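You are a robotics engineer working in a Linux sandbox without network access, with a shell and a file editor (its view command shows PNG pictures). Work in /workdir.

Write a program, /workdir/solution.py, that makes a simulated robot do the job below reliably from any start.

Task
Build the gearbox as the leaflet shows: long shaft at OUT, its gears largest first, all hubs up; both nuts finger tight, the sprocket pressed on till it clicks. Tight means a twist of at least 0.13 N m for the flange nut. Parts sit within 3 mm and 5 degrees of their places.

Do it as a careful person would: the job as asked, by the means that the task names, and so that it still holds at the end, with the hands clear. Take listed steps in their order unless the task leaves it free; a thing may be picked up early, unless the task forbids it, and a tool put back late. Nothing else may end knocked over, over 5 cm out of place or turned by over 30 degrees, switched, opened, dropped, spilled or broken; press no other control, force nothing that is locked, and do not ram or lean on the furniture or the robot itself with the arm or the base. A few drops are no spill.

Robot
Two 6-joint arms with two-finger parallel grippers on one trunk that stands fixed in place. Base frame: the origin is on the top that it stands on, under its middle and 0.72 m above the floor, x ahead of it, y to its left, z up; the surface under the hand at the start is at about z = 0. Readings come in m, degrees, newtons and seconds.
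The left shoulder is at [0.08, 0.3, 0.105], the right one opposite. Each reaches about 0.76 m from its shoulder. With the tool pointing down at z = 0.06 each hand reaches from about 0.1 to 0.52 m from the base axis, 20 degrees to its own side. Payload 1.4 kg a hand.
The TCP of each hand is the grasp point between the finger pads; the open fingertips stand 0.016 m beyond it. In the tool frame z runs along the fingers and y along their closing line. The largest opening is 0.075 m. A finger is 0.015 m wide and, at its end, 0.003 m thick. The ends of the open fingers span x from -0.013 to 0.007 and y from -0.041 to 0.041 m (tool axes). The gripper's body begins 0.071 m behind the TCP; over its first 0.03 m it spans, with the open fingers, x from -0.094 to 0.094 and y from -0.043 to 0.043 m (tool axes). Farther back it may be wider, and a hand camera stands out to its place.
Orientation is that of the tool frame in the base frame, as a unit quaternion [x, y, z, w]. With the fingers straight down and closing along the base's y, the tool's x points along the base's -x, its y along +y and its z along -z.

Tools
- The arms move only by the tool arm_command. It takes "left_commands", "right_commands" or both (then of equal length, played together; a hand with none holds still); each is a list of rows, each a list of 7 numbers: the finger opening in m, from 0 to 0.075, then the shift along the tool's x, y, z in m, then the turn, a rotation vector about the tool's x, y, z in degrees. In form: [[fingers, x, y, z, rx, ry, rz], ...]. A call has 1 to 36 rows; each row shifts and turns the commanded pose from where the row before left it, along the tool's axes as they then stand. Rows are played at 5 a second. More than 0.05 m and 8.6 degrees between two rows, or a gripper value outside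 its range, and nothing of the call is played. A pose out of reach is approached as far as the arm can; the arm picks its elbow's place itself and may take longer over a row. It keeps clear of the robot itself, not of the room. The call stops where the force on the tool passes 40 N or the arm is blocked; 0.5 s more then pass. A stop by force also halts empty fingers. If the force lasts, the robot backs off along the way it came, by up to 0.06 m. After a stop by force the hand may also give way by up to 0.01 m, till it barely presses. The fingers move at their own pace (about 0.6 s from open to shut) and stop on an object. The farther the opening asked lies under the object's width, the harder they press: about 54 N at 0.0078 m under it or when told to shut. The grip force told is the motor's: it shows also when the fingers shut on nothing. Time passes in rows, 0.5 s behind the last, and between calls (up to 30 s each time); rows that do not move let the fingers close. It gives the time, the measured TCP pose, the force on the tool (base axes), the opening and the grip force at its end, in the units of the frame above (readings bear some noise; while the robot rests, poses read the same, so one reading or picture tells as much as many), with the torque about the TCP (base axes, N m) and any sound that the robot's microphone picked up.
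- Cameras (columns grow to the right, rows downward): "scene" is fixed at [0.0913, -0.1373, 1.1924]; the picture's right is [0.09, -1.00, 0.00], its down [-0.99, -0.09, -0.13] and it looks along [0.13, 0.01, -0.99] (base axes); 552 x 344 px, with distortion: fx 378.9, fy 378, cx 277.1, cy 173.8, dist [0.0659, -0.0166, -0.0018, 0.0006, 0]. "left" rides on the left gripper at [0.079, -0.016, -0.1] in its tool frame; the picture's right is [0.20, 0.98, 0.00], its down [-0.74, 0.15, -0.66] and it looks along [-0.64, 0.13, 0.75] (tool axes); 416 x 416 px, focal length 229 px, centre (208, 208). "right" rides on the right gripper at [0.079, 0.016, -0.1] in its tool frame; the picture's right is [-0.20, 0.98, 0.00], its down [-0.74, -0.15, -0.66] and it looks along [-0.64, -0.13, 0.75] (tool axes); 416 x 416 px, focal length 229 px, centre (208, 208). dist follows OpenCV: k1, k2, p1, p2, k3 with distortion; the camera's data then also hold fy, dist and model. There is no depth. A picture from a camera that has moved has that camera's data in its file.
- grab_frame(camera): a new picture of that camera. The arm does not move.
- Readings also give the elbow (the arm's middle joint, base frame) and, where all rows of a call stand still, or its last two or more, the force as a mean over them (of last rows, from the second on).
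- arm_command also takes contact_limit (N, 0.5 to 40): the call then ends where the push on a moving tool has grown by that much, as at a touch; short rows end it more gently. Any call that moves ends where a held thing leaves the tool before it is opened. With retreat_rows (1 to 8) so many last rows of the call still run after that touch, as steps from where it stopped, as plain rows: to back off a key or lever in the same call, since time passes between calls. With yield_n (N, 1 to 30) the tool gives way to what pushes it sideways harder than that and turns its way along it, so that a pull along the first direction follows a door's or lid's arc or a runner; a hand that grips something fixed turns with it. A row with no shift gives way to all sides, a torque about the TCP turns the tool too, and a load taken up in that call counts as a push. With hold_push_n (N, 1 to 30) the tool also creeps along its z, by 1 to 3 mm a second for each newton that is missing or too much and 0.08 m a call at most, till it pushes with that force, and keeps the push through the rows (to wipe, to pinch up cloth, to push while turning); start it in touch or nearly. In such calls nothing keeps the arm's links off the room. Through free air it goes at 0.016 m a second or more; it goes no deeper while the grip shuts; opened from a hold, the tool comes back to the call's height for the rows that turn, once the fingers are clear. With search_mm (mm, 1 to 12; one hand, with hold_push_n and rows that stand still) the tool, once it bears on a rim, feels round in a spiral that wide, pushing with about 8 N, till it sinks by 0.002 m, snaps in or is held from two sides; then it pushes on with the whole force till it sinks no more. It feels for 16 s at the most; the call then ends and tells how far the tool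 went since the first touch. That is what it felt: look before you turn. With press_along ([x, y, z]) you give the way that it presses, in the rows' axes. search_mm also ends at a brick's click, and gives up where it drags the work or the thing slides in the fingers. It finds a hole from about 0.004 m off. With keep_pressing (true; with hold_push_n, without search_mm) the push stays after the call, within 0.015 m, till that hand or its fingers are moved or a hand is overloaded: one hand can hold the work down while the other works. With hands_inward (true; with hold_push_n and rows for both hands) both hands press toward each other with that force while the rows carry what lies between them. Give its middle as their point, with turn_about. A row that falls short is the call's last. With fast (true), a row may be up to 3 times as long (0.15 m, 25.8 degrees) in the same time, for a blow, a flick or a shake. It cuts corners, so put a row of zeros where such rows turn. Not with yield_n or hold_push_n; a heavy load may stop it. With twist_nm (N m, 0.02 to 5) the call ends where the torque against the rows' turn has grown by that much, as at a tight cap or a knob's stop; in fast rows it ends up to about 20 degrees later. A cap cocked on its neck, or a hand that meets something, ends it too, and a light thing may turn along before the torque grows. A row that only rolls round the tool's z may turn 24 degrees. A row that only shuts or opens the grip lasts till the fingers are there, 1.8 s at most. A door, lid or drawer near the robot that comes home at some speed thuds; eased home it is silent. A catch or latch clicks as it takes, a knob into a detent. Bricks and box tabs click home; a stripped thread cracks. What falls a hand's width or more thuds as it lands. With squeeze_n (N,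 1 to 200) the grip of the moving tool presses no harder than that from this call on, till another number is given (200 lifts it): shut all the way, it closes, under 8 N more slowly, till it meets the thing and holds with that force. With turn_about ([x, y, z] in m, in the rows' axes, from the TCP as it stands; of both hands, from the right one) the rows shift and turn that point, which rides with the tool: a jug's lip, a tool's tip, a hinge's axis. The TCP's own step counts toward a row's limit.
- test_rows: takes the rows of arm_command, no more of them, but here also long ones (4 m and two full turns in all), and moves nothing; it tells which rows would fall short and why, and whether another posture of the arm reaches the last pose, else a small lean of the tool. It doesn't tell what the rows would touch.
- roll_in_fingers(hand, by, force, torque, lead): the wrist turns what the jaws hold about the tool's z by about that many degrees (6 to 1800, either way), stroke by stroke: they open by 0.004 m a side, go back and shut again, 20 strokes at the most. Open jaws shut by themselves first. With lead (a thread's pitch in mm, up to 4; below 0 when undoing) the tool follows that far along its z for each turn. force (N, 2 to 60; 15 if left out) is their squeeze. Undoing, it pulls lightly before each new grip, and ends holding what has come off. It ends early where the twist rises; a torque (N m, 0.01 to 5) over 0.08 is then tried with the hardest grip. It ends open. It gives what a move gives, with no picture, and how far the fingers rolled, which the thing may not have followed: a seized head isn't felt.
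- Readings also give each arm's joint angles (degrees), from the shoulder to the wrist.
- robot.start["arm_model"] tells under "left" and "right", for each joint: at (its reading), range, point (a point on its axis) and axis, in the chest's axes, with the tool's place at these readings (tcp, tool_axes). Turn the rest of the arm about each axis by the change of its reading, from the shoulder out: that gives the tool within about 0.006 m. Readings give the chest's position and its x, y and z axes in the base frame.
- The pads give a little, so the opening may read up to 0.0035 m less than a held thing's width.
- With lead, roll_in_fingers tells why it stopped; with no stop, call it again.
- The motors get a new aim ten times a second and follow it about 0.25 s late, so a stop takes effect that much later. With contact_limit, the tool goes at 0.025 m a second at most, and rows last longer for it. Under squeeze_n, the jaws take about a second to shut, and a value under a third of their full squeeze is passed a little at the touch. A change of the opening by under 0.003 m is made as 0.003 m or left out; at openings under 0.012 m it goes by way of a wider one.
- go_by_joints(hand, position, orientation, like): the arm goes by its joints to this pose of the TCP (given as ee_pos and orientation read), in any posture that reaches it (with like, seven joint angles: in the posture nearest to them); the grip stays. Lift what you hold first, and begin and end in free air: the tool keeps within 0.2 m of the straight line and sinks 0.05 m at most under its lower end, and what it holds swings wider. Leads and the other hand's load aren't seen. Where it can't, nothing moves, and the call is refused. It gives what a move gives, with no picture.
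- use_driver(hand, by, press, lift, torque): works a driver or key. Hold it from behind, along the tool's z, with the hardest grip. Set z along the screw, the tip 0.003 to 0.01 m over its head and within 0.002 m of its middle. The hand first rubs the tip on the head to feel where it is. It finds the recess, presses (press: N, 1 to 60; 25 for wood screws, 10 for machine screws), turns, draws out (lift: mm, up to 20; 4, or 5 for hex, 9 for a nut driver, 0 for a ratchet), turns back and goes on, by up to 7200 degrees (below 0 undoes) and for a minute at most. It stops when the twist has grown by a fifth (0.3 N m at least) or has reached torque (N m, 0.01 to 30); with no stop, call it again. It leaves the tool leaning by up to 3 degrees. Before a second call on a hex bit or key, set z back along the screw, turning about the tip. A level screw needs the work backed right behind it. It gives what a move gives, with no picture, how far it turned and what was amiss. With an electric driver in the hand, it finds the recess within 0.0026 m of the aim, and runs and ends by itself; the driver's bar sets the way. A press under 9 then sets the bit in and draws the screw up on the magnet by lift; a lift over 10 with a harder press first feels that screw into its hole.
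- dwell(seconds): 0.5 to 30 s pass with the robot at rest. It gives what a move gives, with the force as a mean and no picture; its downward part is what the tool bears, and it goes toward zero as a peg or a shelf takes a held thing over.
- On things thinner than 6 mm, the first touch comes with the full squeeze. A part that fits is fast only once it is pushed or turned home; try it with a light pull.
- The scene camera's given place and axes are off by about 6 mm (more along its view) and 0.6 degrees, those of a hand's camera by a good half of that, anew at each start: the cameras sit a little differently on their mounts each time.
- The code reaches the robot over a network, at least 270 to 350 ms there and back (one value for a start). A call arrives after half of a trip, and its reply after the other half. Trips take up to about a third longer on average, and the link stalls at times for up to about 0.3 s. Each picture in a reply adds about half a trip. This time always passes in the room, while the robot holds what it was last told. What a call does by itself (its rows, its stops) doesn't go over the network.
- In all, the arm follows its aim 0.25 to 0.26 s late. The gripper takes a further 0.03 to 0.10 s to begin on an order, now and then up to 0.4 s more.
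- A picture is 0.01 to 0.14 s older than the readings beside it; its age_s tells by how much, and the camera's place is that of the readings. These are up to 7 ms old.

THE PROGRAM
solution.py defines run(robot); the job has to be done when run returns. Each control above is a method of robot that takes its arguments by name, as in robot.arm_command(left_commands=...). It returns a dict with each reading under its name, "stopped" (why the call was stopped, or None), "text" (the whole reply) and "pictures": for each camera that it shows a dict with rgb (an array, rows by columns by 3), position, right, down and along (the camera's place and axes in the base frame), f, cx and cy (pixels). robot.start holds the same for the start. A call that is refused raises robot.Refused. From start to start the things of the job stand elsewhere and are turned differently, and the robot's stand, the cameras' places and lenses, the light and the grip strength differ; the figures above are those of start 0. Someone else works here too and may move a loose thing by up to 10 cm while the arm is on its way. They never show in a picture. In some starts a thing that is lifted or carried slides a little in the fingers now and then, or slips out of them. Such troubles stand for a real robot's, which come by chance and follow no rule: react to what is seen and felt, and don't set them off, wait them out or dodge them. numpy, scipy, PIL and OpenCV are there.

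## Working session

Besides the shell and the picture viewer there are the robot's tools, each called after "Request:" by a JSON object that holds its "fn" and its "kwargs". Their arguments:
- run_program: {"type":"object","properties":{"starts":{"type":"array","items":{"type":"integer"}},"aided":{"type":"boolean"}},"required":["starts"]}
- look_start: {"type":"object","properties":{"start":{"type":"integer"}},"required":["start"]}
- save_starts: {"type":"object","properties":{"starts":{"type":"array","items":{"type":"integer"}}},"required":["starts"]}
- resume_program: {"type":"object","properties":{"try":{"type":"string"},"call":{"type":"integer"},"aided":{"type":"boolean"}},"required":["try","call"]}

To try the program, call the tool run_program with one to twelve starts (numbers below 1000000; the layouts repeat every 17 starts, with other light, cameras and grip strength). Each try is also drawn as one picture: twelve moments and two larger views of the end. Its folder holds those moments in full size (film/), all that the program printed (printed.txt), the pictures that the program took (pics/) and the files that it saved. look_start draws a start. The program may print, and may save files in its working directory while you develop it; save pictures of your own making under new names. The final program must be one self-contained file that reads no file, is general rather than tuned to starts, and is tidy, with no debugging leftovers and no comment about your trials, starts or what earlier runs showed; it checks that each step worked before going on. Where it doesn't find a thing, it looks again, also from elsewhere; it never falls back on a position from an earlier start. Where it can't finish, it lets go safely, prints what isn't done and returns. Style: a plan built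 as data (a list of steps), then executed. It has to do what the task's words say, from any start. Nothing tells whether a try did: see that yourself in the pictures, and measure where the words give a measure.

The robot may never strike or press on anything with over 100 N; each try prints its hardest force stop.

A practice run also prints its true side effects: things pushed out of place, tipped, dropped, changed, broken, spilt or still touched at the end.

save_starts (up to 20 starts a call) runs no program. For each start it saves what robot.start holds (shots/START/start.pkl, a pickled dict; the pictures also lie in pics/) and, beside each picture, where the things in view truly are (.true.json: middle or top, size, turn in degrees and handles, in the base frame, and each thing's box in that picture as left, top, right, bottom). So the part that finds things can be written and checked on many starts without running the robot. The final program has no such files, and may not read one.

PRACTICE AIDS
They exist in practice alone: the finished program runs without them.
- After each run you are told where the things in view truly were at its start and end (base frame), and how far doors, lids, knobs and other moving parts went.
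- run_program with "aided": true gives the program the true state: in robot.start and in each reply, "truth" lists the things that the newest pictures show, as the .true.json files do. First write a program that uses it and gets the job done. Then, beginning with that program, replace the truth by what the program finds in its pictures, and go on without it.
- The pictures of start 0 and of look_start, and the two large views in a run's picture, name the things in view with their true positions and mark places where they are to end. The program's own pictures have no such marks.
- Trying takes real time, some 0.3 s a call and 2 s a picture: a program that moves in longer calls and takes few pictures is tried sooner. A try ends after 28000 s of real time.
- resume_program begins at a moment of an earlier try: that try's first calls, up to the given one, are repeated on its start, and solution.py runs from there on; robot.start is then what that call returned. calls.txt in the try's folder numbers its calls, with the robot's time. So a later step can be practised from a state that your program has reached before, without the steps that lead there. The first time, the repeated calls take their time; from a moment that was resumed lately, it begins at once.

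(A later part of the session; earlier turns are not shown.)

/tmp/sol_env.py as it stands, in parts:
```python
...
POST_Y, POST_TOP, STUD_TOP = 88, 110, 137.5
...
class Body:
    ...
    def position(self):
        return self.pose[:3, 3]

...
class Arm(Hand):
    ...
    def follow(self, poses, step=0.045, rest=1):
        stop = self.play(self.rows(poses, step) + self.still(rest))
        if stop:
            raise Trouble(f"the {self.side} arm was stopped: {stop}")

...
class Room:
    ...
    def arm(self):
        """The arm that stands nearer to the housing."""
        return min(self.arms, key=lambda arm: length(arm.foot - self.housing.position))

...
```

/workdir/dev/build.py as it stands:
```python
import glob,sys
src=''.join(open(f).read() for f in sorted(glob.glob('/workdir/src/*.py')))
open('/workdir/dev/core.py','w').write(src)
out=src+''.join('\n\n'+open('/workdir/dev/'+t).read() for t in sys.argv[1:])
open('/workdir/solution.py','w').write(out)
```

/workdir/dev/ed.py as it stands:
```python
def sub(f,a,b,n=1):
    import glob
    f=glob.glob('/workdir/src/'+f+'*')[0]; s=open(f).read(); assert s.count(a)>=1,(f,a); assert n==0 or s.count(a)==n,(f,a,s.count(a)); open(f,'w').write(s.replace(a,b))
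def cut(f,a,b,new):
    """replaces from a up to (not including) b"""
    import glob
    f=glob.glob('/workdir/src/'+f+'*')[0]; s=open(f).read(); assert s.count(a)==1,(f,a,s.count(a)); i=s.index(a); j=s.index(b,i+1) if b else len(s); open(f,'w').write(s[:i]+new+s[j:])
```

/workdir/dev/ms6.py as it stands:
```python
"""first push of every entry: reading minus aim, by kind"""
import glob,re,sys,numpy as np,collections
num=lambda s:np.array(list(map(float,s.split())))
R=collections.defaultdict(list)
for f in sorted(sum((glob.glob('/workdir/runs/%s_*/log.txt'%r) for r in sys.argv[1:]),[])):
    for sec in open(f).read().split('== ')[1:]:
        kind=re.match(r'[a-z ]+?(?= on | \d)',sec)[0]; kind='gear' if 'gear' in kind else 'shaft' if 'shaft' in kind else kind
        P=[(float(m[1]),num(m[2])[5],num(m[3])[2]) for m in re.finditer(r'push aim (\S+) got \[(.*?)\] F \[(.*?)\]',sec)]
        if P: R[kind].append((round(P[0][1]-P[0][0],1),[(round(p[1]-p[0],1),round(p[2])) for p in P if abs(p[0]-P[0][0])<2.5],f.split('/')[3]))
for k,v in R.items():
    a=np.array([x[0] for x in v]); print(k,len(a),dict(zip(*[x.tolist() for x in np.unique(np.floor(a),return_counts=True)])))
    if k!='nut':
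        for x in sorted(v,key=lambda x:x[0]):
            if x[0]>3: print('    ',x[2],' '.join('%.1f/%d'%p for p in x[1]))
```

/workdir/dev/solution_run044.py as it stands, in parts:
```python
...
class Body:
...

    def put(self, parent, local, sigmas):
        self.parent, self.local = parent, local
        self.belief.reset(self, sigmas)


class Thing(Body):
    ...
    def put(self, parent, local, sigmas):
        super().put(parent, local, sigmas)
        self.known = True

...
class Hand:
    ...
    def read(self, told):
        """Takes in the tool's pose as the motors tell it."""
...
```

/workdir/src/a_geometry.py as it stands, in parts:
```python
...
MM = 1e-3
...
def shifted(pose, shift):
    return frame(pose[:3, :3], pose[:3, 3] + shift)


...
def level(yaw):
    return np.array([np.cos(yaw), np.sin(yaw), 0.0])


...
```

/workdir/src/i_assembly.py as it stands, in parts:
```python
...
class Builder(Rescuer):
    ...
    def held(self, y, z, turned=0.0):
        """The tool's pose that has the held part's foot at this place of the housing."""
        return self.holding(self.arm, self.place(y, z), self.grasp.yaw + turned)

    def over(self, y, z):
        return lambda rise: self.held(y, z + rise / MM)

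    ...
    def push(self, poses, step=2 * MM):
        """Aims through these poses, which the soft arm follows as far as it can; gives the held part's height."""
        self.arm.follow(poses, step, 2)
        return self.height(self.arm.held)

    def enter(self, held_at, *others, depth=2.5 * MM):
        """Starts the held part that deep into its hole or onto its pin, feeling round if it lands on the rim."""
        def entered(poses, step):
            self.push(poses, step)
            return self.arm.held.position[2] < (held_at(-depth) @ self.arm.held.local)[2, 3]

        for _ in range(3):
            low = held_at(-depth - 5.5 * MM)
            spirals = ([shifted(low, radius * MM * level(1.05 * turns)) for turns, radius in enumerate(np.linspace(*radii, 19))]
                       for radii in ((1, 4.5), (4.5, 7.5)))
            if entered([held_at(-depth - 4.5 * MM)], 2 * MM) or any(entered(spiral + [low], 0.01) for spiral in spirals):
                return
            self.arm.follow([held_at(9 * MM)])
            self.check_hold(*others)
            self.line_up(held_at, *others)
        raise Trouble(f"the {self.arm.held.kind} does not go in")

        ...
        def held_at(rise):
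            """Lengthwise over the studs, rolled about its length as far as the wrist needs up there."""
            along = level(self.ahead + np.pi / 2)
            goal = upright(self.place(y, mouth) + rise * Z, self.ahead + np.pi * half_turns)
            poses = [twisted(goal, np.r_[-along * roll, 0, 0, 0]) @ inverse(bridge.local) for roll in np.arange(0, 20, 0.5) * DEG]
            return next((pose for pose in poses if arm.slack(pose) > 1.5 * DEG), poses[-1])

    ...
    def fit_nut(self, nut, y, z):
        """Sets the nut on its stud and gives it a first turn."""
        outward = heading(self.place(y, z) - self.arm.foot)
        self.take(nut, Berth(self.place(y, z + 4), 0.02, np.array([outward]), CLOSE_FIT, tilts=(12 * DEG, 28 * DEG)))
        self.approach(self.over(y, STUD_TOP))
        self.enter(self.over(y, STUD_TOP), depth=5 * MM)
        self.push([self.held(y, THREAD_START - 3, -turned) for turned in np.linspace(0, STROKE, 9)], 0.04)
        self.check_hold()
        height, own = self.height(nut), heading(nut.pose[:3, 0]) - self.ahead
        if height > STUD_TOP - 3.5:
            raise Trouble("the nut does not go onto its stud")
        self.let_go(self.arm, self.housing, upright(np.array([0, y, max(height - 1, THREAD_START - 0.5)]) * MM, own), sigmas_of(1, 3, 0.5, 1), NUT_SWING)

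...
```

```bash
cd /workdir && python dev/ms6.py 041 042 043 | cut -c1-220; cat dev/trace.py; cat dev/common.py
```

```text
bearing 72 {0.0: 7, 1.0: 15, 2.0: 16, 3.0: 18, 4.0: 12, 5.0: 4}
     041_start120 3.1/1
     042_start133 3.1/1
     041_start120 3.2/1
     042_start129 3.2/0
     041_start110 3.4/0
     041_start115 3.4/1
     041_start118 3.4/1
     042_start126 3.4/1
     041_start112 3.5/0
     042_start122 3.6/0
     042_start124 3.6/1
     041_start111 3.7/1
     041_start115 3.7/0
     043_start142 3.8/1
     041_start117 3.9/0
     042_start129 3.9/0
     043_start139 3.9/0
     041_start113 4.0/1
     042_start122 4.0/0
     042_start125 4.0/0
     041_start110 4.2/0
     042_start128 4.2/0
     041_start118 4.3/0
     042_start123 4.3/0
     043_start136 4.3/0
     041_start116 4.7/0 3.9/-1
     041_start121 4.7/1
     043_start142 4.9/1 4.9/0
     043_start143 4.9/0 3.0/1
     041_start113 5.1/3 6.1/2 6.3/2 2.4/0
     041_start112 5.3/2 6.3/2 6.1/2 5.7/0 6.2/2 2.0/2
     042_start125 5.9/0 1.6/0
     043_start144 5.9/1 2.7/1
shaft 72 {-1.0: 4, 0.0: 9, 1.0: 15, 2.0: 20, 3.0: 8, 4.0: 4, 5.0: 3, 6.0: 1, 7.0: 1, 8.0: 7}
     041_start113 3.2/-1
     041_start117 3.3/-1
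     041_start116 3.5/0
     041_start113 3.6/-1
     043_start136 3.6/-2
     043_start137 3.6/-1
     042_start130 3.9/-1
     041_start110 4.0/-1
     043_start139 4.1/-1
     041_start111 4.2/0
     041_start112 4.5/-1
     041_start117 5.0/-2 0.1/-2
     043_start137 5.1/0 -0.6/-1
     043_start135 5.7/0 0.7/-1
     042_start128 6.4/3 -1.3/-1
     042_start131 7.6/0 8.5/0 8.8/1 1.5/-1
     042_start128 8.1/4 9.4/2 9.1/3 8.5/3 9.5/2 9.6/2 3.1/0
     042_start123 8.4/3 9.6/2 9.6/2 2.8/0
     041_start119 8.5/2 9.8/1 9.7/2 7.0/1 1.4/-2
     043_start143 8.5/3 9.6/3 9.6/2 3.3/-1
     042_start126 8.6/4 9.7/4 9.9/3 2.7/-1
     042_start132 8.9/4 9.7/4 9.8/4 3.4/-1
     043_start136 8.9/3 10.0/2 9.9/2 2.3/-1
gear 288 {-3.0: 18, -2.0: 34, -1.0: 61, 0.0: 58, 1.0: 63, 2.0: 29, 3.0: 14, 4.0: 10, 6.0: 1}
     042_start133 3.1/-1
     041_start110 3.2/1
     041_start120 3.3/-2
     041_start115 3.4/-1
     042_start128 3.6/0
     042_start133 3.6/-2
     042_start125 3.7/-1
     043_start137 3.7/-2
     041_start116 3.8/-1
     043_start135 3.8/-1
     043_start135 3.8/-1
     041_start121 3.9/-1
     042_start124 4.0/-1
     043_start133 4.0/-1
     043_start134 4.0/1
     043_start136 4.0/0
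     041_start118 4.1/-2
     042_start132 4.1/0
     043_start138 4.1/0
     043_start137 4.2/0
     041_start120 4.3/-1
     043_start143 4.3/-2
     041_start112 6.5/3 0.4/0
bridge 36 {-1.0: 1, 0.0: 9, 1.0: 6, 2.0: 7, 3.0: 5, 4.0: 3, 5.0: 4, 6.0: 1}
     042_start132 3.1/-2
     042_start129 3.2/-2
     041_start118 3.7/-1
     042_start125 3.7/-3
     041_start111 4.2/-2
     041_start120 4.2/-1
     041_start119 4.8/-2
     043_start136 5.0/-2 2.0/-1
     042_start124 5.2/1 -1.3/-2
     043_start141 5.7/0 2.9/-2
     043_start134 5.8/-2 -0.3/-2
     043_start142 6.3/-3 -1.6/0
nut 70 {1.0: 7, 2.0: 29, 3.0: 20, 4.0: 6, 5.0: 1, 6.0: 6, 8.0: 1}
sprocket 35 {-3.0: 2, -2.0: 6, -1.0: 9, 0.0: 6, 1.0: 7, 2.0: 1, 3.0: 3, 4.0: 1}
     043_start140 3.5/1
     043_start141 3.7/0
     041_start114 3.8/-1
     043_start136 4.5/0
# ---------------- dev trace
_log = open('log.txt', 'a', buffering=1)
def log(*a): print(*a, file=_log)
def rel(room, th): return tw(twist_between(np.eye(4), inverse(room.housing.pose) @ th.pose))
def tr(room, th):
    c = [t for t in room.robot.truth or [] if kind_of(t['name']) == th.kind]
    t = min(c, key=lambda t: length(np.array(t['centre']) - th.position), default=None)
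    return t and f"true {mm(t['centre'][:2])} z{mm(t['foot_top_z'])} tilt {t['tilt']} yaw {t['yaw']}" or ''
def traced(cls, name, show):
    fn = getattr(cls, name)
    def wrap_(s, *a, **k):
        try: r = fn(s, *a, **k)
        except Trouble as e:
            if not getattr(e, 'logged', 0): log('   !!', s.robot.n, name, e); e.logged = 1
            raise
        log(f'  {s.robot.n} {name}', show(s, r, *a)); return r
    setattr(cls, name, wrap_)
def sounds(arm): return {k[:40]: str(v)[:90] for k, v in arm.reply.items() if k not in ('t', 'stopped', 'text', 'pictures', 'truth', 'stops so far', 'arm_model') and k.split('_')[0] not in SIDES and 'chest' not in k and 'joints allow' not in k} or ''
traced(Room, 'look', lambda s, r, arm, *th: f"{arm.side[0]}{len(SHOTS)} {r} " + (f"{th[0].kind} {rel(s, th[0])} at {mm(th[0].position)} {tr(s, th[0])}" if th else ''))
traced(Handler, 'close_on', lambda s, r, arm, th: f"{arm.side} {th.kind} w {mm(arm.width)} tilt {np.arccos(min(1, -arm.pose[2, 2])) / DEG:.0f} yaw {yaw_of(arm.pose) / DEG:.0f} at {mm(th.position)}")
traced(Handler, "put_down", lambda s, r, arm, place, pitch=0, *a: f"{mm(place[:3, 3])} yaw {heading(place[:3, 0]) / DEG:.0f} pitch {pitch / DEG:.0f} tilt {np.arccos(min(1, -arm.pose[2, 2])) / DEG:.0f}")
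traced(Rescuer, "pick_fallen", lambda s, r, th: f"{r.side} {th.kind} w {mm(r.width)} lean {lean_of(th.pose) / DEG:.0f} alpha {tilt_against(th.local) / DEG:.0f} at {mm(th.shape.middle(th.pose))} {tr(s, th)}")
def _best(r): return max(r, key=lambda e: e[0], default=(0, np.eye(4)))
traced(Scout, "inspect", lambda s, r, th, p: f"{th.kind} at {mm(p)} -> {th.known} fallen {th.fallen} lean {lean_of(_best(r)[1]) / DEG:.0f} score {_best(r)[0]:.2f} {mm(th.shape.middle(_best(r)[1]))} {tr(s, th)}")
traced(Builder, 'push', lambda s, r, poses, *a: f"aim {mm((poses[-1] @ s.arm.held.local)[2, 3])} got {rel(s, s.arm.held)} F {s.arm.force}")
traced(Builder, 'press', lambda s, r, p, *a: f"{mm(p - s.housing.position)}")
traced(Builder, 'lies_home', lambda s, r, *a: r)
traced(Builder, 'stroke', lambda s, r, nut, y, h: f"{r[0]} turned {r[1] / DEG:.0f} stop {r[2]} h {h:.1f} T {s.arm.reply[s.arm.side + '_torque']}")
traced(Scout, 'adopt', lambda s, r, arm, th, pose: f"{th.kind} {s.seen.get(th)} {mm(pose[:2, 3])}")
traced(Handler, 'slide_attitude', lambda s, r, arm, th, end: r and f"{mm(th.position)} -> {mm(end)} {(np.array(r) / [DEG, DEG, DEG, MM]).round()}")
_push = Linkage.pushing
_play = Arm.play
def play2(s, rows, **o):
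    r = _play(s, rows, **o)
    if rows and (sounds(s) or r and 'twist' not in r or s.held and s.held.kind == 'sprocket' and s.force[2] > 5): log('   ~~', s.robot.n, sounds(s), str(r)[:70], mm(s.pose[:3, 3]), s.force, s.held and tw(twist_between(np.eye(4), s.held.pose))[:2])
    return r
Arm.play = play2
_carry, _run, _init = Job.carry_out, run, Job.__init__
def carry2(s, step):
    save(s, str(len(s.fitted))); log('==', step, s.arm.reply['t'], 'call', s.robot.n); _carry(s, step)
Job.carry_out = carry2
_print = print
def print(*a, **k):
    if sys.exc_info()[0] and sys.exc_info()[0].__name__ not in ('Trouble', 'Lost'): import traceback; _print('   !! CRASH', traceback.format_exc(), file=_log)
    if 'file' not in k: _print('PRINT', *a, file=_log); a = [str(x)[:150] for x in a]
    _print(*a, **k)
def run(robot):
    try: _run(Tap(robot))
    finally: pickle.dump(SHOTS, open('shots.pkl', 'wb'))
# ---------------- dev helpers
import pickle, os, sys, time
np.set_printoptions(precision=2, suppress=True, linewidth=170)
KIND = {'ball bearing': 'bearing', 'short input shaft': 'short shaft', 'long output shaft': 'long shaft', 'bearing bridge': 'bridge', 'flange nut': 'nut', 'drive sprocket': 'sprocket'}
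def kind_of(n): return KIND.get(n, n.replace('-hubbed', ''))
class Tap:
    """counts calls and logs replies"""
    def __init__(s, robot, n=0):
        s.r = robot; s.start = robot.start; s.Refused = robot.Refused; s.n = n; s.truth = robot.start.get('truth'); s.f = open('replies.txt', 'a')
    def __getattr__(s, k):
        if k.startswith('__'): raise AttributeError(k)
        def call(**a):
            rep = getattr(s.r, k)(**a); s.n += 1
            if 'truth' in rep: s.truth = rep['truth']
            opts = {x: (y if 'commands' not in x else len(y)) for x, y in a.items()}
            s.f.write(f"{s.n} {k} {opts} " + str({x: y for x, y in rep.items() if x not in ('text', 'pictures', 'truth', 'chest position', 'chest axes') and 'elbow' not in x and (x.split('_')[0] not in SIDES or any(x.split('_')[0] in str(z) for z in (*a, *[v for v in a.values() if isinstance(v, str)])))}) + '\n'); s.f.flush()
            return rep
        return call
    def __getstate__(s): return {'n': s.n}
    def __setstate__(s, d): s.__dict__.update(d)
def by_truth(room, truth):
    T = {}
    for t in truth: T.setdefault(kind_of(t['name']), []).append(t)
    a, b = (np.array(T[k][0]['centre']) * [1, 1, 0] for k in ('long shaft', 'short shaft'))
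    yaw = round((heading(b - a) / DEG - 90) / 45) * 45 * DEG
    room.rack.put(None, upright((a + b) / 2, yaw), sigmas_of(.05, 1, 2, .2))
    h = (a + b) / 2 - turn(yaw * Z) @ [.115, .2, 0]
    room.housing.put(None, upright(h, yaw), sigmas_of(.02, .5, 2, .1))
    room.leaflet.put(None, upright(h + .185 * level(yaw), yaw), sigmas_of(.1, 5, 30, 1))
    for th in room.things[3:]:
        t = T[th.kind].pop()
        th.put(None, upright([*t['centre'][:2], t['foot_top_z'][0]], (t['yaw'] - (90 if th.kind == 'bridge' else 0)) * DEG), sigmas_of(.3, 30 if th.kind in ('nut', 'sprocket') else 2 if th.kind == 'bridge' else 0, 2, .3))
SHOTS = []
_pic, _sight = Room.picture, Room.sight
def pic2(s, arm):
    v = _pic(s, arm); SHOTS.append(dict(n=s.robot.n, side=arm.side, seen=[])); return v
def sight2(s, arm, view, thing, *a):
    r = _sight(s, arm, view, thing, *a)
    SHOTS[-1]['seen'].append((s.things.index(thing), r))
    SHOTS[-1].update(cam=arm.camera.pose, tool=arm.pose, told=arm.told, width=arm.width, errors=arm.errors.copy(), held=arm.held and s.things.index(arm.held),
                     poses=[t.pose if t.known else None for t in s.things], truth=s.robot.truth)
    return r
Room.picture, Room.sight = pic2, sight2
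def save(job, tag):
    class P(pickle.Pickler):
        def persistent_id(s, o):
            if isinstance(o, Shape): return ('shape', next(k for k, v in SHAPES.items() if v is o))
            if isinstance(o, Tap): return ('robot', '')
            if isinstance(o, type) and o.__name__ in globals() and globals()[o.__name__] is o and o.__module__ == Room.__module__: return ('class', o.__name__)
    P(open(f'state_{job.robot.n}_{tag}.pkl', 'wb')).dump(job)
    pickle.dump(SHOTS, open('shots.pkl', 'wb'))
def load(robot, path):
    tap = Tap(robot, int(os.path.basename(path).split('_')[1]))
    class U(pickle.Unpickler):
        def persistent_load(s, p): return SHAPES[p[1]] if p[0] == 'shape' else tap if p[0] == 'robot' else globals()[p[1]]
    return U(open(path, 'rb')).load()
def mm(v): return (np.asarray(v) * 1e3).round(1)
def tw(t): return np.r_[t[:3] / DEG, t[3:] / MM].round(1)
```

```bash
cd /workdir && cat src/e_arm.py; cat dev/sum.py; cat dev/unused.py
```

```text
# ---------------------------------------------------------------------- arms

OPEN, NEAREST = 0.075, 0.17
PINCH, FINGERTIP = np.array([[1, 0, 10], [2, 0, 15]]) * MM
GUARDED_HAND = np.array([[-61, 0, -70, 60], [84, -18, -118, 32], [-7, 0, -4, 40], [-28, 0, -173, 34], [-12, 20, -67, 46], [-12, -20, -67, 46]]) * MM
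TIP_BEYOND, TIP_HALF = 5 * MM, 6 * MM


def finger_balls():
    """Points on the faces of the shut finger at +y, in mm, with no radius."""
    balls = []
    for z in np.arange(15, -72, -5.0):
        back, inner, outer = (np.interp(-z, -FINGER_Z, table) for table in (FINGER_BACK, FINGER_INNER, FINGER_OUTER))
        back = min(back, -2)
        balls += [(x, y, z, 0) for x in np.linspace(FINGER_FRONT, back, 2 + int((FINGER_FRONT - back) / 9)) for y in (inner, outer)]
        balls += [(FINGER_FRONT, y, z, 0) for y in np.arange(inner + 7, outer - 3, 7)]
    return np.array(balls)


def hull_balls(side, width):
    """Balls (x, y, z, radius) in the tool's frame that stand for fingers, body and camera."""
    finger = FINGER_BALLS + [0, width / MM / 2, 0, 0]
    half, sign = max(43, width / MM / 2 + 30) - 12, 1 if side == "left" else -1
    palm = [(x, y, -83, 12) for x in np.linspace(-82, 4, 8) for y in np.linspace(-half, half, 7)]
    body = [(-44, 0, z, 32) for z in (-110, -135, -160)]
    camera = [(85, -17 * sign, -106, 24)] + [(x, -8 * sign, -125, 14) for x in (0, 20, 40, 60)]
    return np.vstack([finger, finger * [1, -1, 1, 1], palm, body, camera]) * MM


FINGER_BALLS = finger_balls()


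class Arm(Hand):
    """Moves one arm through poses that are given in the true frame."""

    MOST_ROWS, BLOCKED = 36, 14

    def __init__(self, robot, belief, side):
        super().__init__(belief, robot.start, side)
        self.robot, self.reply = robot, robot.start
        self.opening, self.held, self.heard = OPEN, None, set()
        self.aim = self.told
        self.foot = self.linkage.base * [1, 1, 0]

    def note(self, reply):
        self.reply, self.width = reply, reply[self.side + "_width"]
        self.heard.update(sound for sound in ("snap", "click") if sound in str(reply.get("heard")))
        self.read(shifted(self.reading(reply), self.bias))

    @property
    def force(self):
        return np.array(self.reply[self.side + "_contact_force"])

    def slack(self, pose):
        return self.linkage.slack(self.linkage.solve(pose) - self.errors[0])

    def still(self, count=1):
        return [[self.opening, 0, 0, 0, 0, 0, 0]] * count

    def rows(self, poses, step):
        """The rows that take the aim through these poses."""
        rows = []
        for pose in poses:
            goal = self.linkage.forward(self.joints_for(pose))[0]
            twist = twist_between(self.aim, goal)
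            for following in between(self.aim, goal, int(max(length(twist[3:]) / step, length(twist[:3]) / (8.4 * DEG))) + 1):
                change = inverse(self.aim) @ following
                rows.append([self.opening, *change[:3, 3].tolist(), *(turn_vector(change[:3, :3]) / DEG).tolist()])
                self.aim = following
        return rows

    def play(self, rows, **options):
        """Plays the rows; tells why they were cut short, if they were."""
        for first in range(0, len(rows), self.MOST_ROWS):
            self.note(self.robot.arm_command(**{self.side + "_commands": rows[first:first + self.MOST_ROWS]}, **options))
            stop = self.reply["stopped"] or next((key for key in self.reply if "out of reach" in key), None)
            if stop:
                self.aim = self.told
                return stop
        return None

    def follow(self, poses, step=0.045, rest=1):
        stop = self.play(self.rows(poses, step) + self.still(rest))
        if stop:
            raise Trouble(f"the {self.side} arm was stopped: {stop}")

    def withdraw(self, poses):
        """Follows these poses as far as they are in reach; tells whether the way was free."""
        stop = self.play(self.rows(poses, 0.015))
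        return not stop or "out of reach" in stop

    def miss(self, pose):
        """How far the tool is from a pose, with a degree counting as a millimetre."""
        twist = twist_between(self.pose, pose)
        return max(length(twist[3:]), length(twist[:3]) / DEG * MM)

    def learn_trail(self, gain):
        """Allows for the tool coming to rest off its aim."""
        self.aim = twisted(self.aim, gain * twist_between(self.aim, self.told))

    def settle(self, pose, within=1.0 * MM, tries=4):
        """Brings the tool to a pose unless something is in the way. The joints stick and slip, so corrections are damped."""
        for _ in range(tries):
            if self.miss(pose) < within:
                break
            gap = twist_between(self.pose, pose)
            self.follow([twisted(pose, -gap * MM / length(gap[3:]) * 2), pose] if length(gap[3:]) > 6 * MM else [pose], 0.015)
            if length(self.force) > self.BLOCKED:
                break
            self.learn_trail(0.6)

    def set_opening(self, opening, **options):
        self.opening = float(np.clip(opening, 0, OPEN))
        self.play(self.still(3), **options)

    def at_height(self, pose, height):
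        """The pose moved to that height, or None. It is tilted outward and drawn in as the arm needs, and sheers off from the arm's foot."""
        outward = level(heading(pose[:3, 3] - self.foot))
        sheer = max(min(height - pose[2, 3] - 0.02, 0.125 - (pose[:3, 3] - self.foot) @ outward), 0)
        for cost in range(12):
            for drawn in range(cost // 2 + 1):
                axes = turn(np.cross(outward, Z) * 5 * DEG * (cost - 2 * drawn)) @ pose[:3, :3]
                moved = frame(axes, pose[:3, 3] * [1, 1, 0] + height * Z + (sheer - 0.02 * drawn) * outward)
                if self.slack(moved) > 2.5 * DEG:
                    return moved
        return None

    def lifted(self, pose, height):
        moved = self.at_height(pose, height)
        if moved is None:
            raise Trouble(f"the {self.side} arm does not get high enough there")
        return moved

    def eased(self):
        """The present pose, with any joint that stands at its end taken back from it."""
        joints = np.clip(self.joints, self.linkage.limits[:, 0] + 4 * DEG, self.linkage.limits[:, 1] - 4 * DEG)
        return self.linkage.forward(joints + (self.errors * self.now).sum(0))[0] if self.slack(self.pose) < DEG else self.pose

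    def drawn_in(self, pose, distance):
        outward = pose[:3, 3] * [1, 1, 0] - self.foot
        return shifted(pose, -np.clip(length(outward) - NEAREST, 0, distance) * level(heading(outward)))

    def limbs(self, joints):
        """Points along the arm: the wrist's motor, the wrist, six on the forearm and eight on the upper arm."""
        _, spots, hinges = self.linkage.forward(joints)
        motor = spots[4] + 0.072 * hinges[4] - 0.025 * np.cross(hinges[4], hinges[3])
        return np.vstack([motor, spots[4], np.linspace(spots[3], spots[2], 6), np.linspace(spots[2], spots[1], 9)[1:]])

    def balls(self, pose, hull):
        """The hull at a pose, with the wrist and the forearm, in the base frame."""
        limbs = np.c_[self.limbs(self.linkage.solve(pose))[:8], [0.036] + [0.045] * 7]
        return np.vstack([np.c_[carry(pose, hull[:, :3]), hull[:, 3]], limbs])

    def guarded(self, pose):
        """Balls round the hand and the limbs, placed as the robot reads them; it keeps them clear of itself."""
        joints = self.linkage.solve(pose) - self.errors[0]
        hand = carry(self.linkage.forward(joints)[0], GUARDED_HAND[:, :3] * [1, np.sign(self.foot[1]), 1])
        return np.c_[np.vstack([hand, self.limbs(joints)]), np.r_[GUARDED_HAND[:, 3], [0.038] * 2, [0.061] * 6, [0.032] * 8]]

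    def poised(self, swing, reach, roll=0.0, tilt=0.0):
        """A pose above all that stands on the bench, or None."""
        return self.at_height(frame(tool_axes(swing + roll, tilt), self.foot + reach * level(swing)), 0.19)
"""sum.py RUN : one block a start"""
import sys,glob,re,os
for d in sorted(glob.glob('/workdir/runs/%s_*'%sys.argv[1]),key=lambda d:int(d.split('start')[1])):
    if not os.path.exists(d+'/log.txt'): print(d,'no log'); continue
    L=open(d+'/log.txt').read().split('\n'); st=[l for l in L if l.startswith('==')]; n=int(d.split('start')[1])
    print('#',os.path.basename(d),'L%d'%(n%17),'steps',len(st),'survey',st and st[0].split()[-3],'last',st and ' '.join(st[-1].split()[-3:]))
    cur='';seen=0
    for l in L:
        if l.startswith('=='): cur=l[3:].split(' on the')[0][:18]
        if l.startswith('   !!') or l.startswith('   ~~') and ('heard' in l or 'None' not in l) or l.startswith('PRINT') and ('Not done' in l or 'built' in l):
            seen+=1
            if seen<=int((sys.argv+[9])[2]) or l.startswith('PRINT'): print('  ',cur,'|',re.sub(r'\s+',' ',l)[:150])
import ast,re,collections
s=open('/workdir/solution.py').read(); t=ast.parse(s)
words=collections.Counter(re.findall(r'[A-Za-z_]\w*',s))
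names=set()
for n in ast.walk(t):
    if isinstance(n,(ast.FunctionDef,ast.ClassDef)): names.add(n.name)
    elif isinstance(n,ast.Name) and isinstance(n.ctx,ast.Store): names.add(n.id)
    elif isinstance(n,ast.Attribute) and isinstance(n.ctx,ast.Store): names.add(n.attr)
print('once:',[n for n in names if words[n]<2])
for f in ast.walk(t):
    if isinstance(f,ast.FunctionDef):
        loads={n.id for n in ast.walk(f) if isinstance(n,ast.Name) and isinstance(n.ctx,ast.Load)}
        st={n.id for n in ast.walk(f) if isinstance(n,ast.Name) and isinstance(n.ctx,ast.Store)}|{a.arg for a in f.args.args}
        u=[x for x in st-loads if x not in('_','self')]
        if u: print(f.name,u)
print([l for l in s.split('\n') if re.search(r'open\(|pickle|truth|import |print\(',l)])
print('longest',max(map(len,s.split('\n'))))
```

```bash
cd /workdir/dev && python - <<'E'
from ed import *
cut('i_', "    def enter(self, held_at", "            self.arm.follow([held_at(9 * MM)])", '''    def enter(self, held_at, *others, depth=2.5 * MM, margin=0.0):
        """Starts the held part that deep into its hole or onto its pin.

        Until it has sunk by the margin more it may stand on the rim, so the hand feels round.
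        """
        def sunk():
            return (held_at(0) @ self.arm.held.local)[2, 3] - self.arm.held.position[2]

        for _ in range(3):
            low = held_at(-depth - 5.5 * MM)
            self.push([held_at(-depth - 4.5 * MM)])
            for radii in ((1, 4.5), (4.5, 7.5)):
                if sunk() < depth + margin:
                    spiral = [shifted(low, radius * MM * level(1.05 * turns)) for turns, radius in enumerate(np.linspace(*radii, 19))]
                    self.push(spiral + [low], 0.01)
            if sunk() >= depth:
                return
''')
sub('i_', "self.enter(self.over(y, STUD_TOP), depth=5 * MM)", "self.enter(self.over(y, STUD_TOP), depth=5 * MM, margin=1.5 * MM)")
E
cd /workdir; grep -n "doubt_against\|slope_against" src/*.py; grep -n "def twisted" -A6 src/a_geometry.py; sed -n '/def enter/,/does not go in/p' src/i_assembly.py
```

```text
src/d_belief.py:74:    def slope_against(self, other):
src/d_belief.py:77:    def doubt_against(self, other):
src/d_belief.py:79:        slope = self.slope_against(other)[3:5]
src/f_room.py:110:        seen, sight = self.weigh(thing.slope_against(arm.camera), outline, window=window), view.eye - thing.position
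src/g_search.py:50:                    self.belief.update(self.housing.slope_against(arm.camera), self.MATCH_NOISE, information,
65:def twisted(pose, twist):
66-    """The pose turned about its own origin and shifted, both in its parent's axes."""
67-    return frame(turn(twist[:3]) @ pose[:3, :3], pose[:3, 3] + twist[3:])
68-
69-
70-def twist_between(first, second):
71-    return np.r_[turn_vector(second[:3, :3] @ first[:3, :3].T), second[:3, 3] - first[:3, 3]]
    def enter(self, held_at, *others, depth=2.5 * MM, margin=0.0):
        """Starts the held part that deep into its hole or onto its pin.

        Until it has sunk by the margin more it may stand on the rim, so the hand feels round.
        """
        def sunk():
            return (held_at(0) @ self.arm.held.local)[2, 3] - self.arm.held.position[2]

        for _ in range(3):
            low = held_at(-depth - 5.5 * MM)
            self.push([held_at(-depth - 4.5 * MM)])
            for radii in ((1, 4.5), (4.5, 7.5)):
                if sunk() < depth + margin:
                    spiral = [shifted(low, radius * MM * level(1.05 * turns)) for turns, radius in enumerate(np.linspace(*radii, 19))]
                    self.push(spiral + [low], 0.01)
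            if sunk() >= depth:
                return
            self.arm.follow([held_at(9 * MM)])
            self.check_hold(*others)
            self.line_up(held_at, *others)
        raise Trouble(f"the {self.arm.held.kind} does not go in")
```

```bash
cd /workdir && sed -n 1,60p src/a_geometry.py && cat src/f_room.py
```

```text
"""Builds the gearbox of the leaflet with a two-armed robot.

The arms' readings are degrees off, so every picture of a hand camera is matched
against outline models of the fingers, the housing and the parts. One Kalman
filter learns from these matches where the things are and how each arm errs, and
all moves are planned in the true frame that results. The job itself is the
list PLAN at the end of the file.
"""
import copy
import itertools
from dataclasses import dataclass, replace
from typing import Callable

import cv2
import numpy as np
from scipy.spatial.transform import Rotation

MM = 1e-3
DEG = np.pi / 180
SIDES = ("left", "right")
X, Y, Z = np.eye(3)
DOWN = np.diag([-1.0, 1.0, -1.0])


class Trouble(Exception):
    """A step did not work as it should."""


class Lost(Exception):
    """Trying again is of no use."""


SETBACKS = (Trouble, ValueError, LookupError, cv2.error)


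# ------------------------------------------------------------------ geometry

def turn(vector):
    """Rotation matrix of a rotation vector."""
    return cv2.Rodrigues(np.asarray(vector, float))[0]


def turn_vector(matrix):
    return Rotation.from_matrix(matrix).as_rotvec()


def frame(axes=np.eye(3), origin=(0, 0, 0)):
    pose = np.eye(4)
    pose[:3, :3], pose[:3, 3] = axes, origin
    return pose


def inverse(pose):
    return frame(pose[:3, :3].T, -pose[:3, :3].T @ pose[:3, 3])


def carry(pose, points):
    return np.asarray(points) @ pose[:3, :3].T + pose[:3, 3]




# ---------------------------------------------------------------------- room

KINDS = ["housing", "rack", "leaflet", "long shaft", "short shaft", "bridge", "sprocket",
         "bearing", "bearing", "nut", "nut", *TEETH]
MAST = [[0, 0, 0.055, 0, 0.03], [0, 0, 0.048, 0, 0.11]] + [[0.025 - 0.36 * z, 0, 0.036, z - 0.03, z + 0.03] for z in np.arange(0.12, 0.6, 0.05)]
PLINTHS = [[0.06, y, 0.058, 0, 0.17] for y in (-0.3, 0.3)] + [[0.06, y, 0.044, 0, 0.02] for y in (-0.37, -0.23, 0.23, 0.37)]
STAND = np.array(PLINTHS + MAST)
GUARDED_MAST = np.array([[0, 0, 0.027, 0.042]] + [[0.035 - 0.39 * z, 0, z, 0.012] for z in np.arange(0.05, 0.6, 0.025)])
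GUARDED_PLINTH = np.array([[0, 0, 0.101, 0.047]] + [[0, y, 0.045, 0.026] for y in np.linspace(-0.072, 0.072, 7)])
LEAFLET_ZONE = 0.13
ON_TABLE = sigmas_of(0.3, 0, 4, 0.3)


def specks(points):
    """Points as balls with no radius."""
    return np.c_[points, np.zeros(len(points))]


def gaps(balls, solids):
    """The least distance between balls and upright cylinders."""
    low, high = balls[:, :2].min(0) - 0.08, balls[:, :2].max(0) + 0.08
    near = ((solids[:, :2] + solids[:, 2:3] > low) & (solids[:, :2] - solids[:, 2:3] < high)).all(1)
    solids = np.float32(solids[near & (solids[:, 4] > (balls[:, 2] - balls[:, 3]).min() - 0.04)])
    if not len(solids):
        return 0.04
    x, y, z, radius = np.float32(balls[balls[:, 2] - balls[:, 3] < solids[:, 4].max() + 0.04]).T[..., None]
    across = np.hypot(x - solids[:, 0], y - solids[:, 1]) - solids[:, 2]
    up = np.maximum(solids[:, 3] - z, z - solids[:, 4])
    distance = np.hypot(np.maximum(across, 0), np.maximum(up, 0)) + np.minimum(np.maximum(across, up), 0)
    return float((distance - radius).min(initial=0.04))


def apart(balls, others):
    """The least distance between two sets of balls."""
    return (length(balls[:, None, :3] - others[:, :3]) - balls[:, 3:] - others[:, 3]).min()


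def heights(points, solids, margin):
    """The top of the highest of these cylinders, widened by a margin, at each point."""
    tops = np.zeros(points.shape[:-1], np.float32)
    for x, y, radius, _, top in solids:
        tops[(length(points[..., :2] - [x, y]) < radius + margin) & (tops < top)] = top
    return tops


class Room:
    """The robot's picture of its workplace: what is where, and how to get about in it."""

    MATCH_NOISE = np.diag(sigmas_of(0.1, 0.1, 0.1, 0.1) ** 2)

    def __init__(self, robot):
        self.robot, self.belief = robot, Belief()
        self.arms = [Arm(robot, self.belief, side) for side in SIDES]
        self.things = [Thing(self.belief, kind) for kind in KINDS]
        self.housing, self.rack, self.leaflet, *self.parts = self.things
        self.rests, self.idle = {}, {arm: GUARDED_PLINTH + [*arm.foot, 0] for arm in self.arms}
        self.view, self.seen = None, {}

    @property
    def arm(self):
        """The arm that stands nearer to the housing."""
        return min(self.arms, key=lambda arm: length(arm.foot - self.housing.position))

    @property
    def ahead(self):
        return heading(self.housing.pose[:3, 0])

    def other(self, arm):
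        return self.arms[arm is self.arms[0]]

    def known(self, *but):
        return [thing for thing in self.things if thing.known and thing not in but]

    def named(self, kind):
        return next(thing for thing in self.things if thing.kind == kind)

    def solids(self, *but):
        return np.vstack([STAND] + [thing.solids() for thing in self.known(*but)])

    # ----- looking

    def weigh(self, slope, outline, least=0.45, window=None):
        """Matches an outline and, if enough of it is found, learns from it."""
        match = outline.match(slope @ self.belief.spread @ slope.T + self.MATCH_NOISE if window is None else np.diag(window ** 2))
        if match is None or match.count < 14:
            return None
        if match.score > least * match.count / (match.count + 10) and match.share > least:
            self.belief.update(slope, self.MATCH_NOISE, match.information, match.target)
            return True
        return False

    def picture(self, arm):
        view = View(self.robot.grab_frame(camera=arm.side)["pictures"][arm.side])
        arm.read_camera(view)
        view.pose = arm.camera.pose
        if arm.width > 0.02 and not arm.held:
            slope = arm.slope() - lever(arm.pose[:3, 3] - arm.camera.position) @ arm.camera.slope()
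            self.weigh(slope, Outline(view, Shape(finger_edges(arm.width / MM)), arm.pose, [], masked=False), 0.6)
            view.pose = arm.camera.pose
        view.hide_gripper(arm.pose, arm.width)
        return view

    def sight(self, arm, view, thing, window=None):
        """Whether the thing is where it is believed to be; None if the view can't tell."""
        view.pose = arm.camera.pose
        view, shape = (view.coarser(thing.shape, thing.pose), thing.shape.lying) if thing.leaning else (view, thing.shape)
        outline = Outline(view, shape, thing.pose, self.solids(thing))
        seen, sight = self.weigh(thing.slope_against(arm.camera), outline, window=window), view.eye - thing.position
        return seen if seen or thing.parent or sight[2] > 0.4 * length(sight) else None

    def look(self, arm, *things):
        """Takes a picture and tells for each of these things whether it shows it."""
        self.view = self.picture(arm)
        others = [thing for thing in self.known(self.leaflet) if length(thing.position - arm.camera.position) < 0.38]
        self.seen = {thing: self.sight(arm, self.view, thing) for thing in dict.fromkeys([self.housing, *things, *others])}
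        self.view.pose = arm.camera.pose
        return [self.seen[thing] for thing in things]

    # ----- getting about

    def leaflet_gaps(self, points):
        """Until the leaflet is found, all behind the housing counts as taken."""
        if not self.leaflet.known:
            return LEAFLET_ZONE - carry(inverse(self.housing.pose), points)[..., 0]
        x, y, z = np.moveaxis(carry(inverse(self.leaflet.pose), points), -1, 0)
        before = z * np.sin(LEAFLET_LEAN) - x * np.cos(LEAFLET_LEAN)
        return np.max([before, abs(y) - LEAFLET_HALF * MM, z - LEAFLET_TALL * MM, x - 0.2], 0)

    def wall_gaps(self, points):
        return BENCH_BACK * MM - carry(inverse(self.housing.pose), points)[..., 0]

    def leeway(self, arm, pose):
        """About how far the robot is from stopping the arm for meeting itself, the stand or the other arm at rest."""
        own = arm.guarded(pose)
        return min(apart(own[:-8], np.vstack([GUARDED_MAST, self.idle[self.other(arm)]])),
                   apart(own[:len(GUARDED_HAND)], np.vstack([own[-8:], GUARDED_PLINTH + [*arm.foot, 0]])))

    def clearance(self, arm, pose, hull, solids):
        """How near the arm comes to anything at that pose; the fingers may touch the bench."""
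        balls = arm.balls(pose, hull)
        middles, radii = balls[:, :3], balls[:, 3]
        return min(gaps(balls[:-3], solids), (middles[:, 2] - radii)[radii > 0.0115].min(), self.leeway(arm, pose) - 0.002,
                   (self.leaflet_gaps(middles) - radii).min() - 0.005, (self.wall_gaps(middles) - radii).min() - 0.025)

    def hull(self, arm):
        """The arm's hull with what it holds."""
        balls = hull_balls(arm.side, max(arm.opening, arm.width))
        if arm.held:
            balls = np.vstack([balls, specks(carry(arm.held.local, arm.held.shape.rims))])
        return balls

    def column(self, arm, pose, height):
        """Poses straight up from this one, or None if the arm doesn't get that high."""
        count = int(np.ceil((height - pose[2, 3]) / 0.03))
        poses = [pose] + [arm.at_height(pose, z) for z in np.linspace(pose[2, 3], height, max(count, 0) + 1)[1:]]
        return None if any(pose is None for pose in poses) else poses

    def sweep(self, arm, first, second):
        """Poses between two others, with the joints moving evenly."""
        start, end = arm.linkage.solve(first), arm.linkage.solve(second)
        count = int(max(abs(end - start).max() / (7 * DEG), length(second[:3, 3] - first[:3, 3]) / 0.025)) + 1
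        return [arm.linkage.forward(joints)[0] for joints in np.linspace(start, end, count + 1)[1:-1]]

    def route(self, arm, goal):
        """Up, across and down, as low as leaves room; drawn in toward the arm's foot if that is needed."""
        hull, solids = self.hull(arm), self.solids(arm.held)
        best, best_gap = None, -np.inf
        for drawn in (0, 0.05, 0.1, 0.2):
            for height in (0.07, 0.1, 0.13, 0.16, 0.19, 0.22, 0.25, 0.28):
                up, down = self.column(arm, arm.eased(), height), self.column(arm, goal, height)
                if up is None or down is None:
                    break
                inner = [arm.drawn_in(pose, drawn) for pose in (up[-1], down[-1])]
                stops = [up[-1], *(pose for pose in inner if drawn and arm.slack(pose) > 2 * DEG), down[-1]]
                across = [pose for first, second in zip(stops, stops[1:]) for pose in self.sweep(arm, first, second) + [second]][:-1]
                gap = min((min(self.clearance(arm, pose, hull, solids), carry(pose, hull[:, :3])[:, 2].min() - 0.015)
                           for pose in across), default=1)
                if gap > best_gap:
                    best, best_gap = up[1:] + across + down[::-1], gap
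                if gap > 0.022:
                    return best
            if best_gap > 0.012:
                break
        if best_gap < 0.004:
            raise Trouble(f"no free way for the {arm.side} arm")
        return best

    def travel(self, arm, goal):
        stop = arm.play(arm.rows(self.route(arm, goal), 0.045) + arm.still())
        if stop and "out of reach" not in stop:
            raise Trouble(f"the {arm.side} arm was stopped: {stop}")
        if stop:
            arm.follow([arm.eased()] + self.route(arm, goal))
        arm.learn_trail(0.9)
        arm.settle(goal, 5 * MM, 2)

    def choose_rest(self, arm):
        """A pose out to the arm's own side; an arm that stands near the wall is drawn in and stays short of it."""
        side = np.sign(arm.foot[1])
        swing, reach = (side * 85 * DEG, 0.28) if self.wall_gaps(arm.foot) > 0.5 else (self.ahead - side * 50 * DEG, NEAREST)
        self.rests[arm] = arm.poised(swing, reach, tilt=20 * DEG)
        self.idle[arm] = np.vstack([self.idle[arm], np.maximum(arm.guarded(self.rests[arm]), [-np.inf] * 3 + [0.07])])

    def park(self, arm):
        if arm.miss(self.rests[arm]) > 0.03:
            self.travel(arm, self.rests[arm])
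```

```bash
cd /workdir/dev && python - <<'E'
from ed import *
cut('d_', "    def doubt_against", "    def put(self, parent, local, sigmas):\n        self.parent", "")
E
cd /workdir && python dev/build.py && python dev/unused.py && python -c "import ast;ast.parse(open('solution.py').read())" && diff dev/solution_run044.py solution.py; cp solution.py dev/solution_run046.py
```

```text
once: ['__str__']
bridge_edges ['eye']
edges ['eye']
edges ['eye']
['import copy', 'import itertools', 'from dataclasses import dataclass, replace', 'from typing import Callable', 'import cv2', 'import numpy as np', 'from scipy.spatial.transform import Rotation', '                print(f"{step}: {trouble}")', '                print(trouble)', '        print(trouble)', '    print("Not done: " + ", ".join(map(str, left)) if left else "The gearbox is built.")']
longest 153
973,977d972
<     def doubt_against(self, other):
<         """The standard deviation of its level position as seen from the other."""
<         slope = self.slope_against(other)[3:5]
<         return np.sqrt(np.linalg.eigvalsh(slope @ self.belief.spread @ slope.T)[-1])
< 
2313,2317c2308,2314
<     def enter(self, held_at, *others, depth=2.5 * MM):
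<         """Starts the held part that deep into its hole or onto its pin, feeling round if it lands on the rim."""
<         def entered(poses, step):
<             self.push(poses, step)
<             return self.arm.held.position[2] < (held_at(-depth) @ self.arm.held.local)[2, 3]
---
>     def enter(self, held_at, *others, depth=2.5 * MM, margin=0.0):
>         """Starts the held part that deep into its hole or onto its pin.
> 
>         Until it has sunk by the margin more it may stand on the rim, so the hand feels round.
>         """
>         def sunk():
>             return (held_at(0) @ self.arm.held.local)[2, 3] - self.arm.held.position[2]
2321,2323c2318,2323
<             spirals = ([shifted(low, radius * MM * level(1.05 * turns)) for turns, radius in enumerate(np.linspace(*radii, 19))]
<                        for radii in ((1, 4.5), (4.5, 7.5)))
<             if entered([held_at(-depth - 4.5 * MM)], 2 * MM) or any(entered(spiral + [low], 0.01) for spiral in spirals):
---
>             self.push([held_at(-depth - 4.5 * MM)])
>             for radii in ((1, 4.5), (4.5, 7.5)):
>                 if sunk() < depth + margin:
>                     spiral = [shifted(low, radius * MM * level(1.05 * turns)) for turns, radius in enumerate(np.linspace(*radii, 19))]
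>                     self.push(spiral + [low], 0.01)
>             if sunk() >= depth:
2486c2486
<         self.enter(self.over(y, STUD_TOP), depth=5 * MM)
---
>         self.enter(self.over(y, STUD_TOP), depth=5 * MM, margin=1.5 * MM)
```

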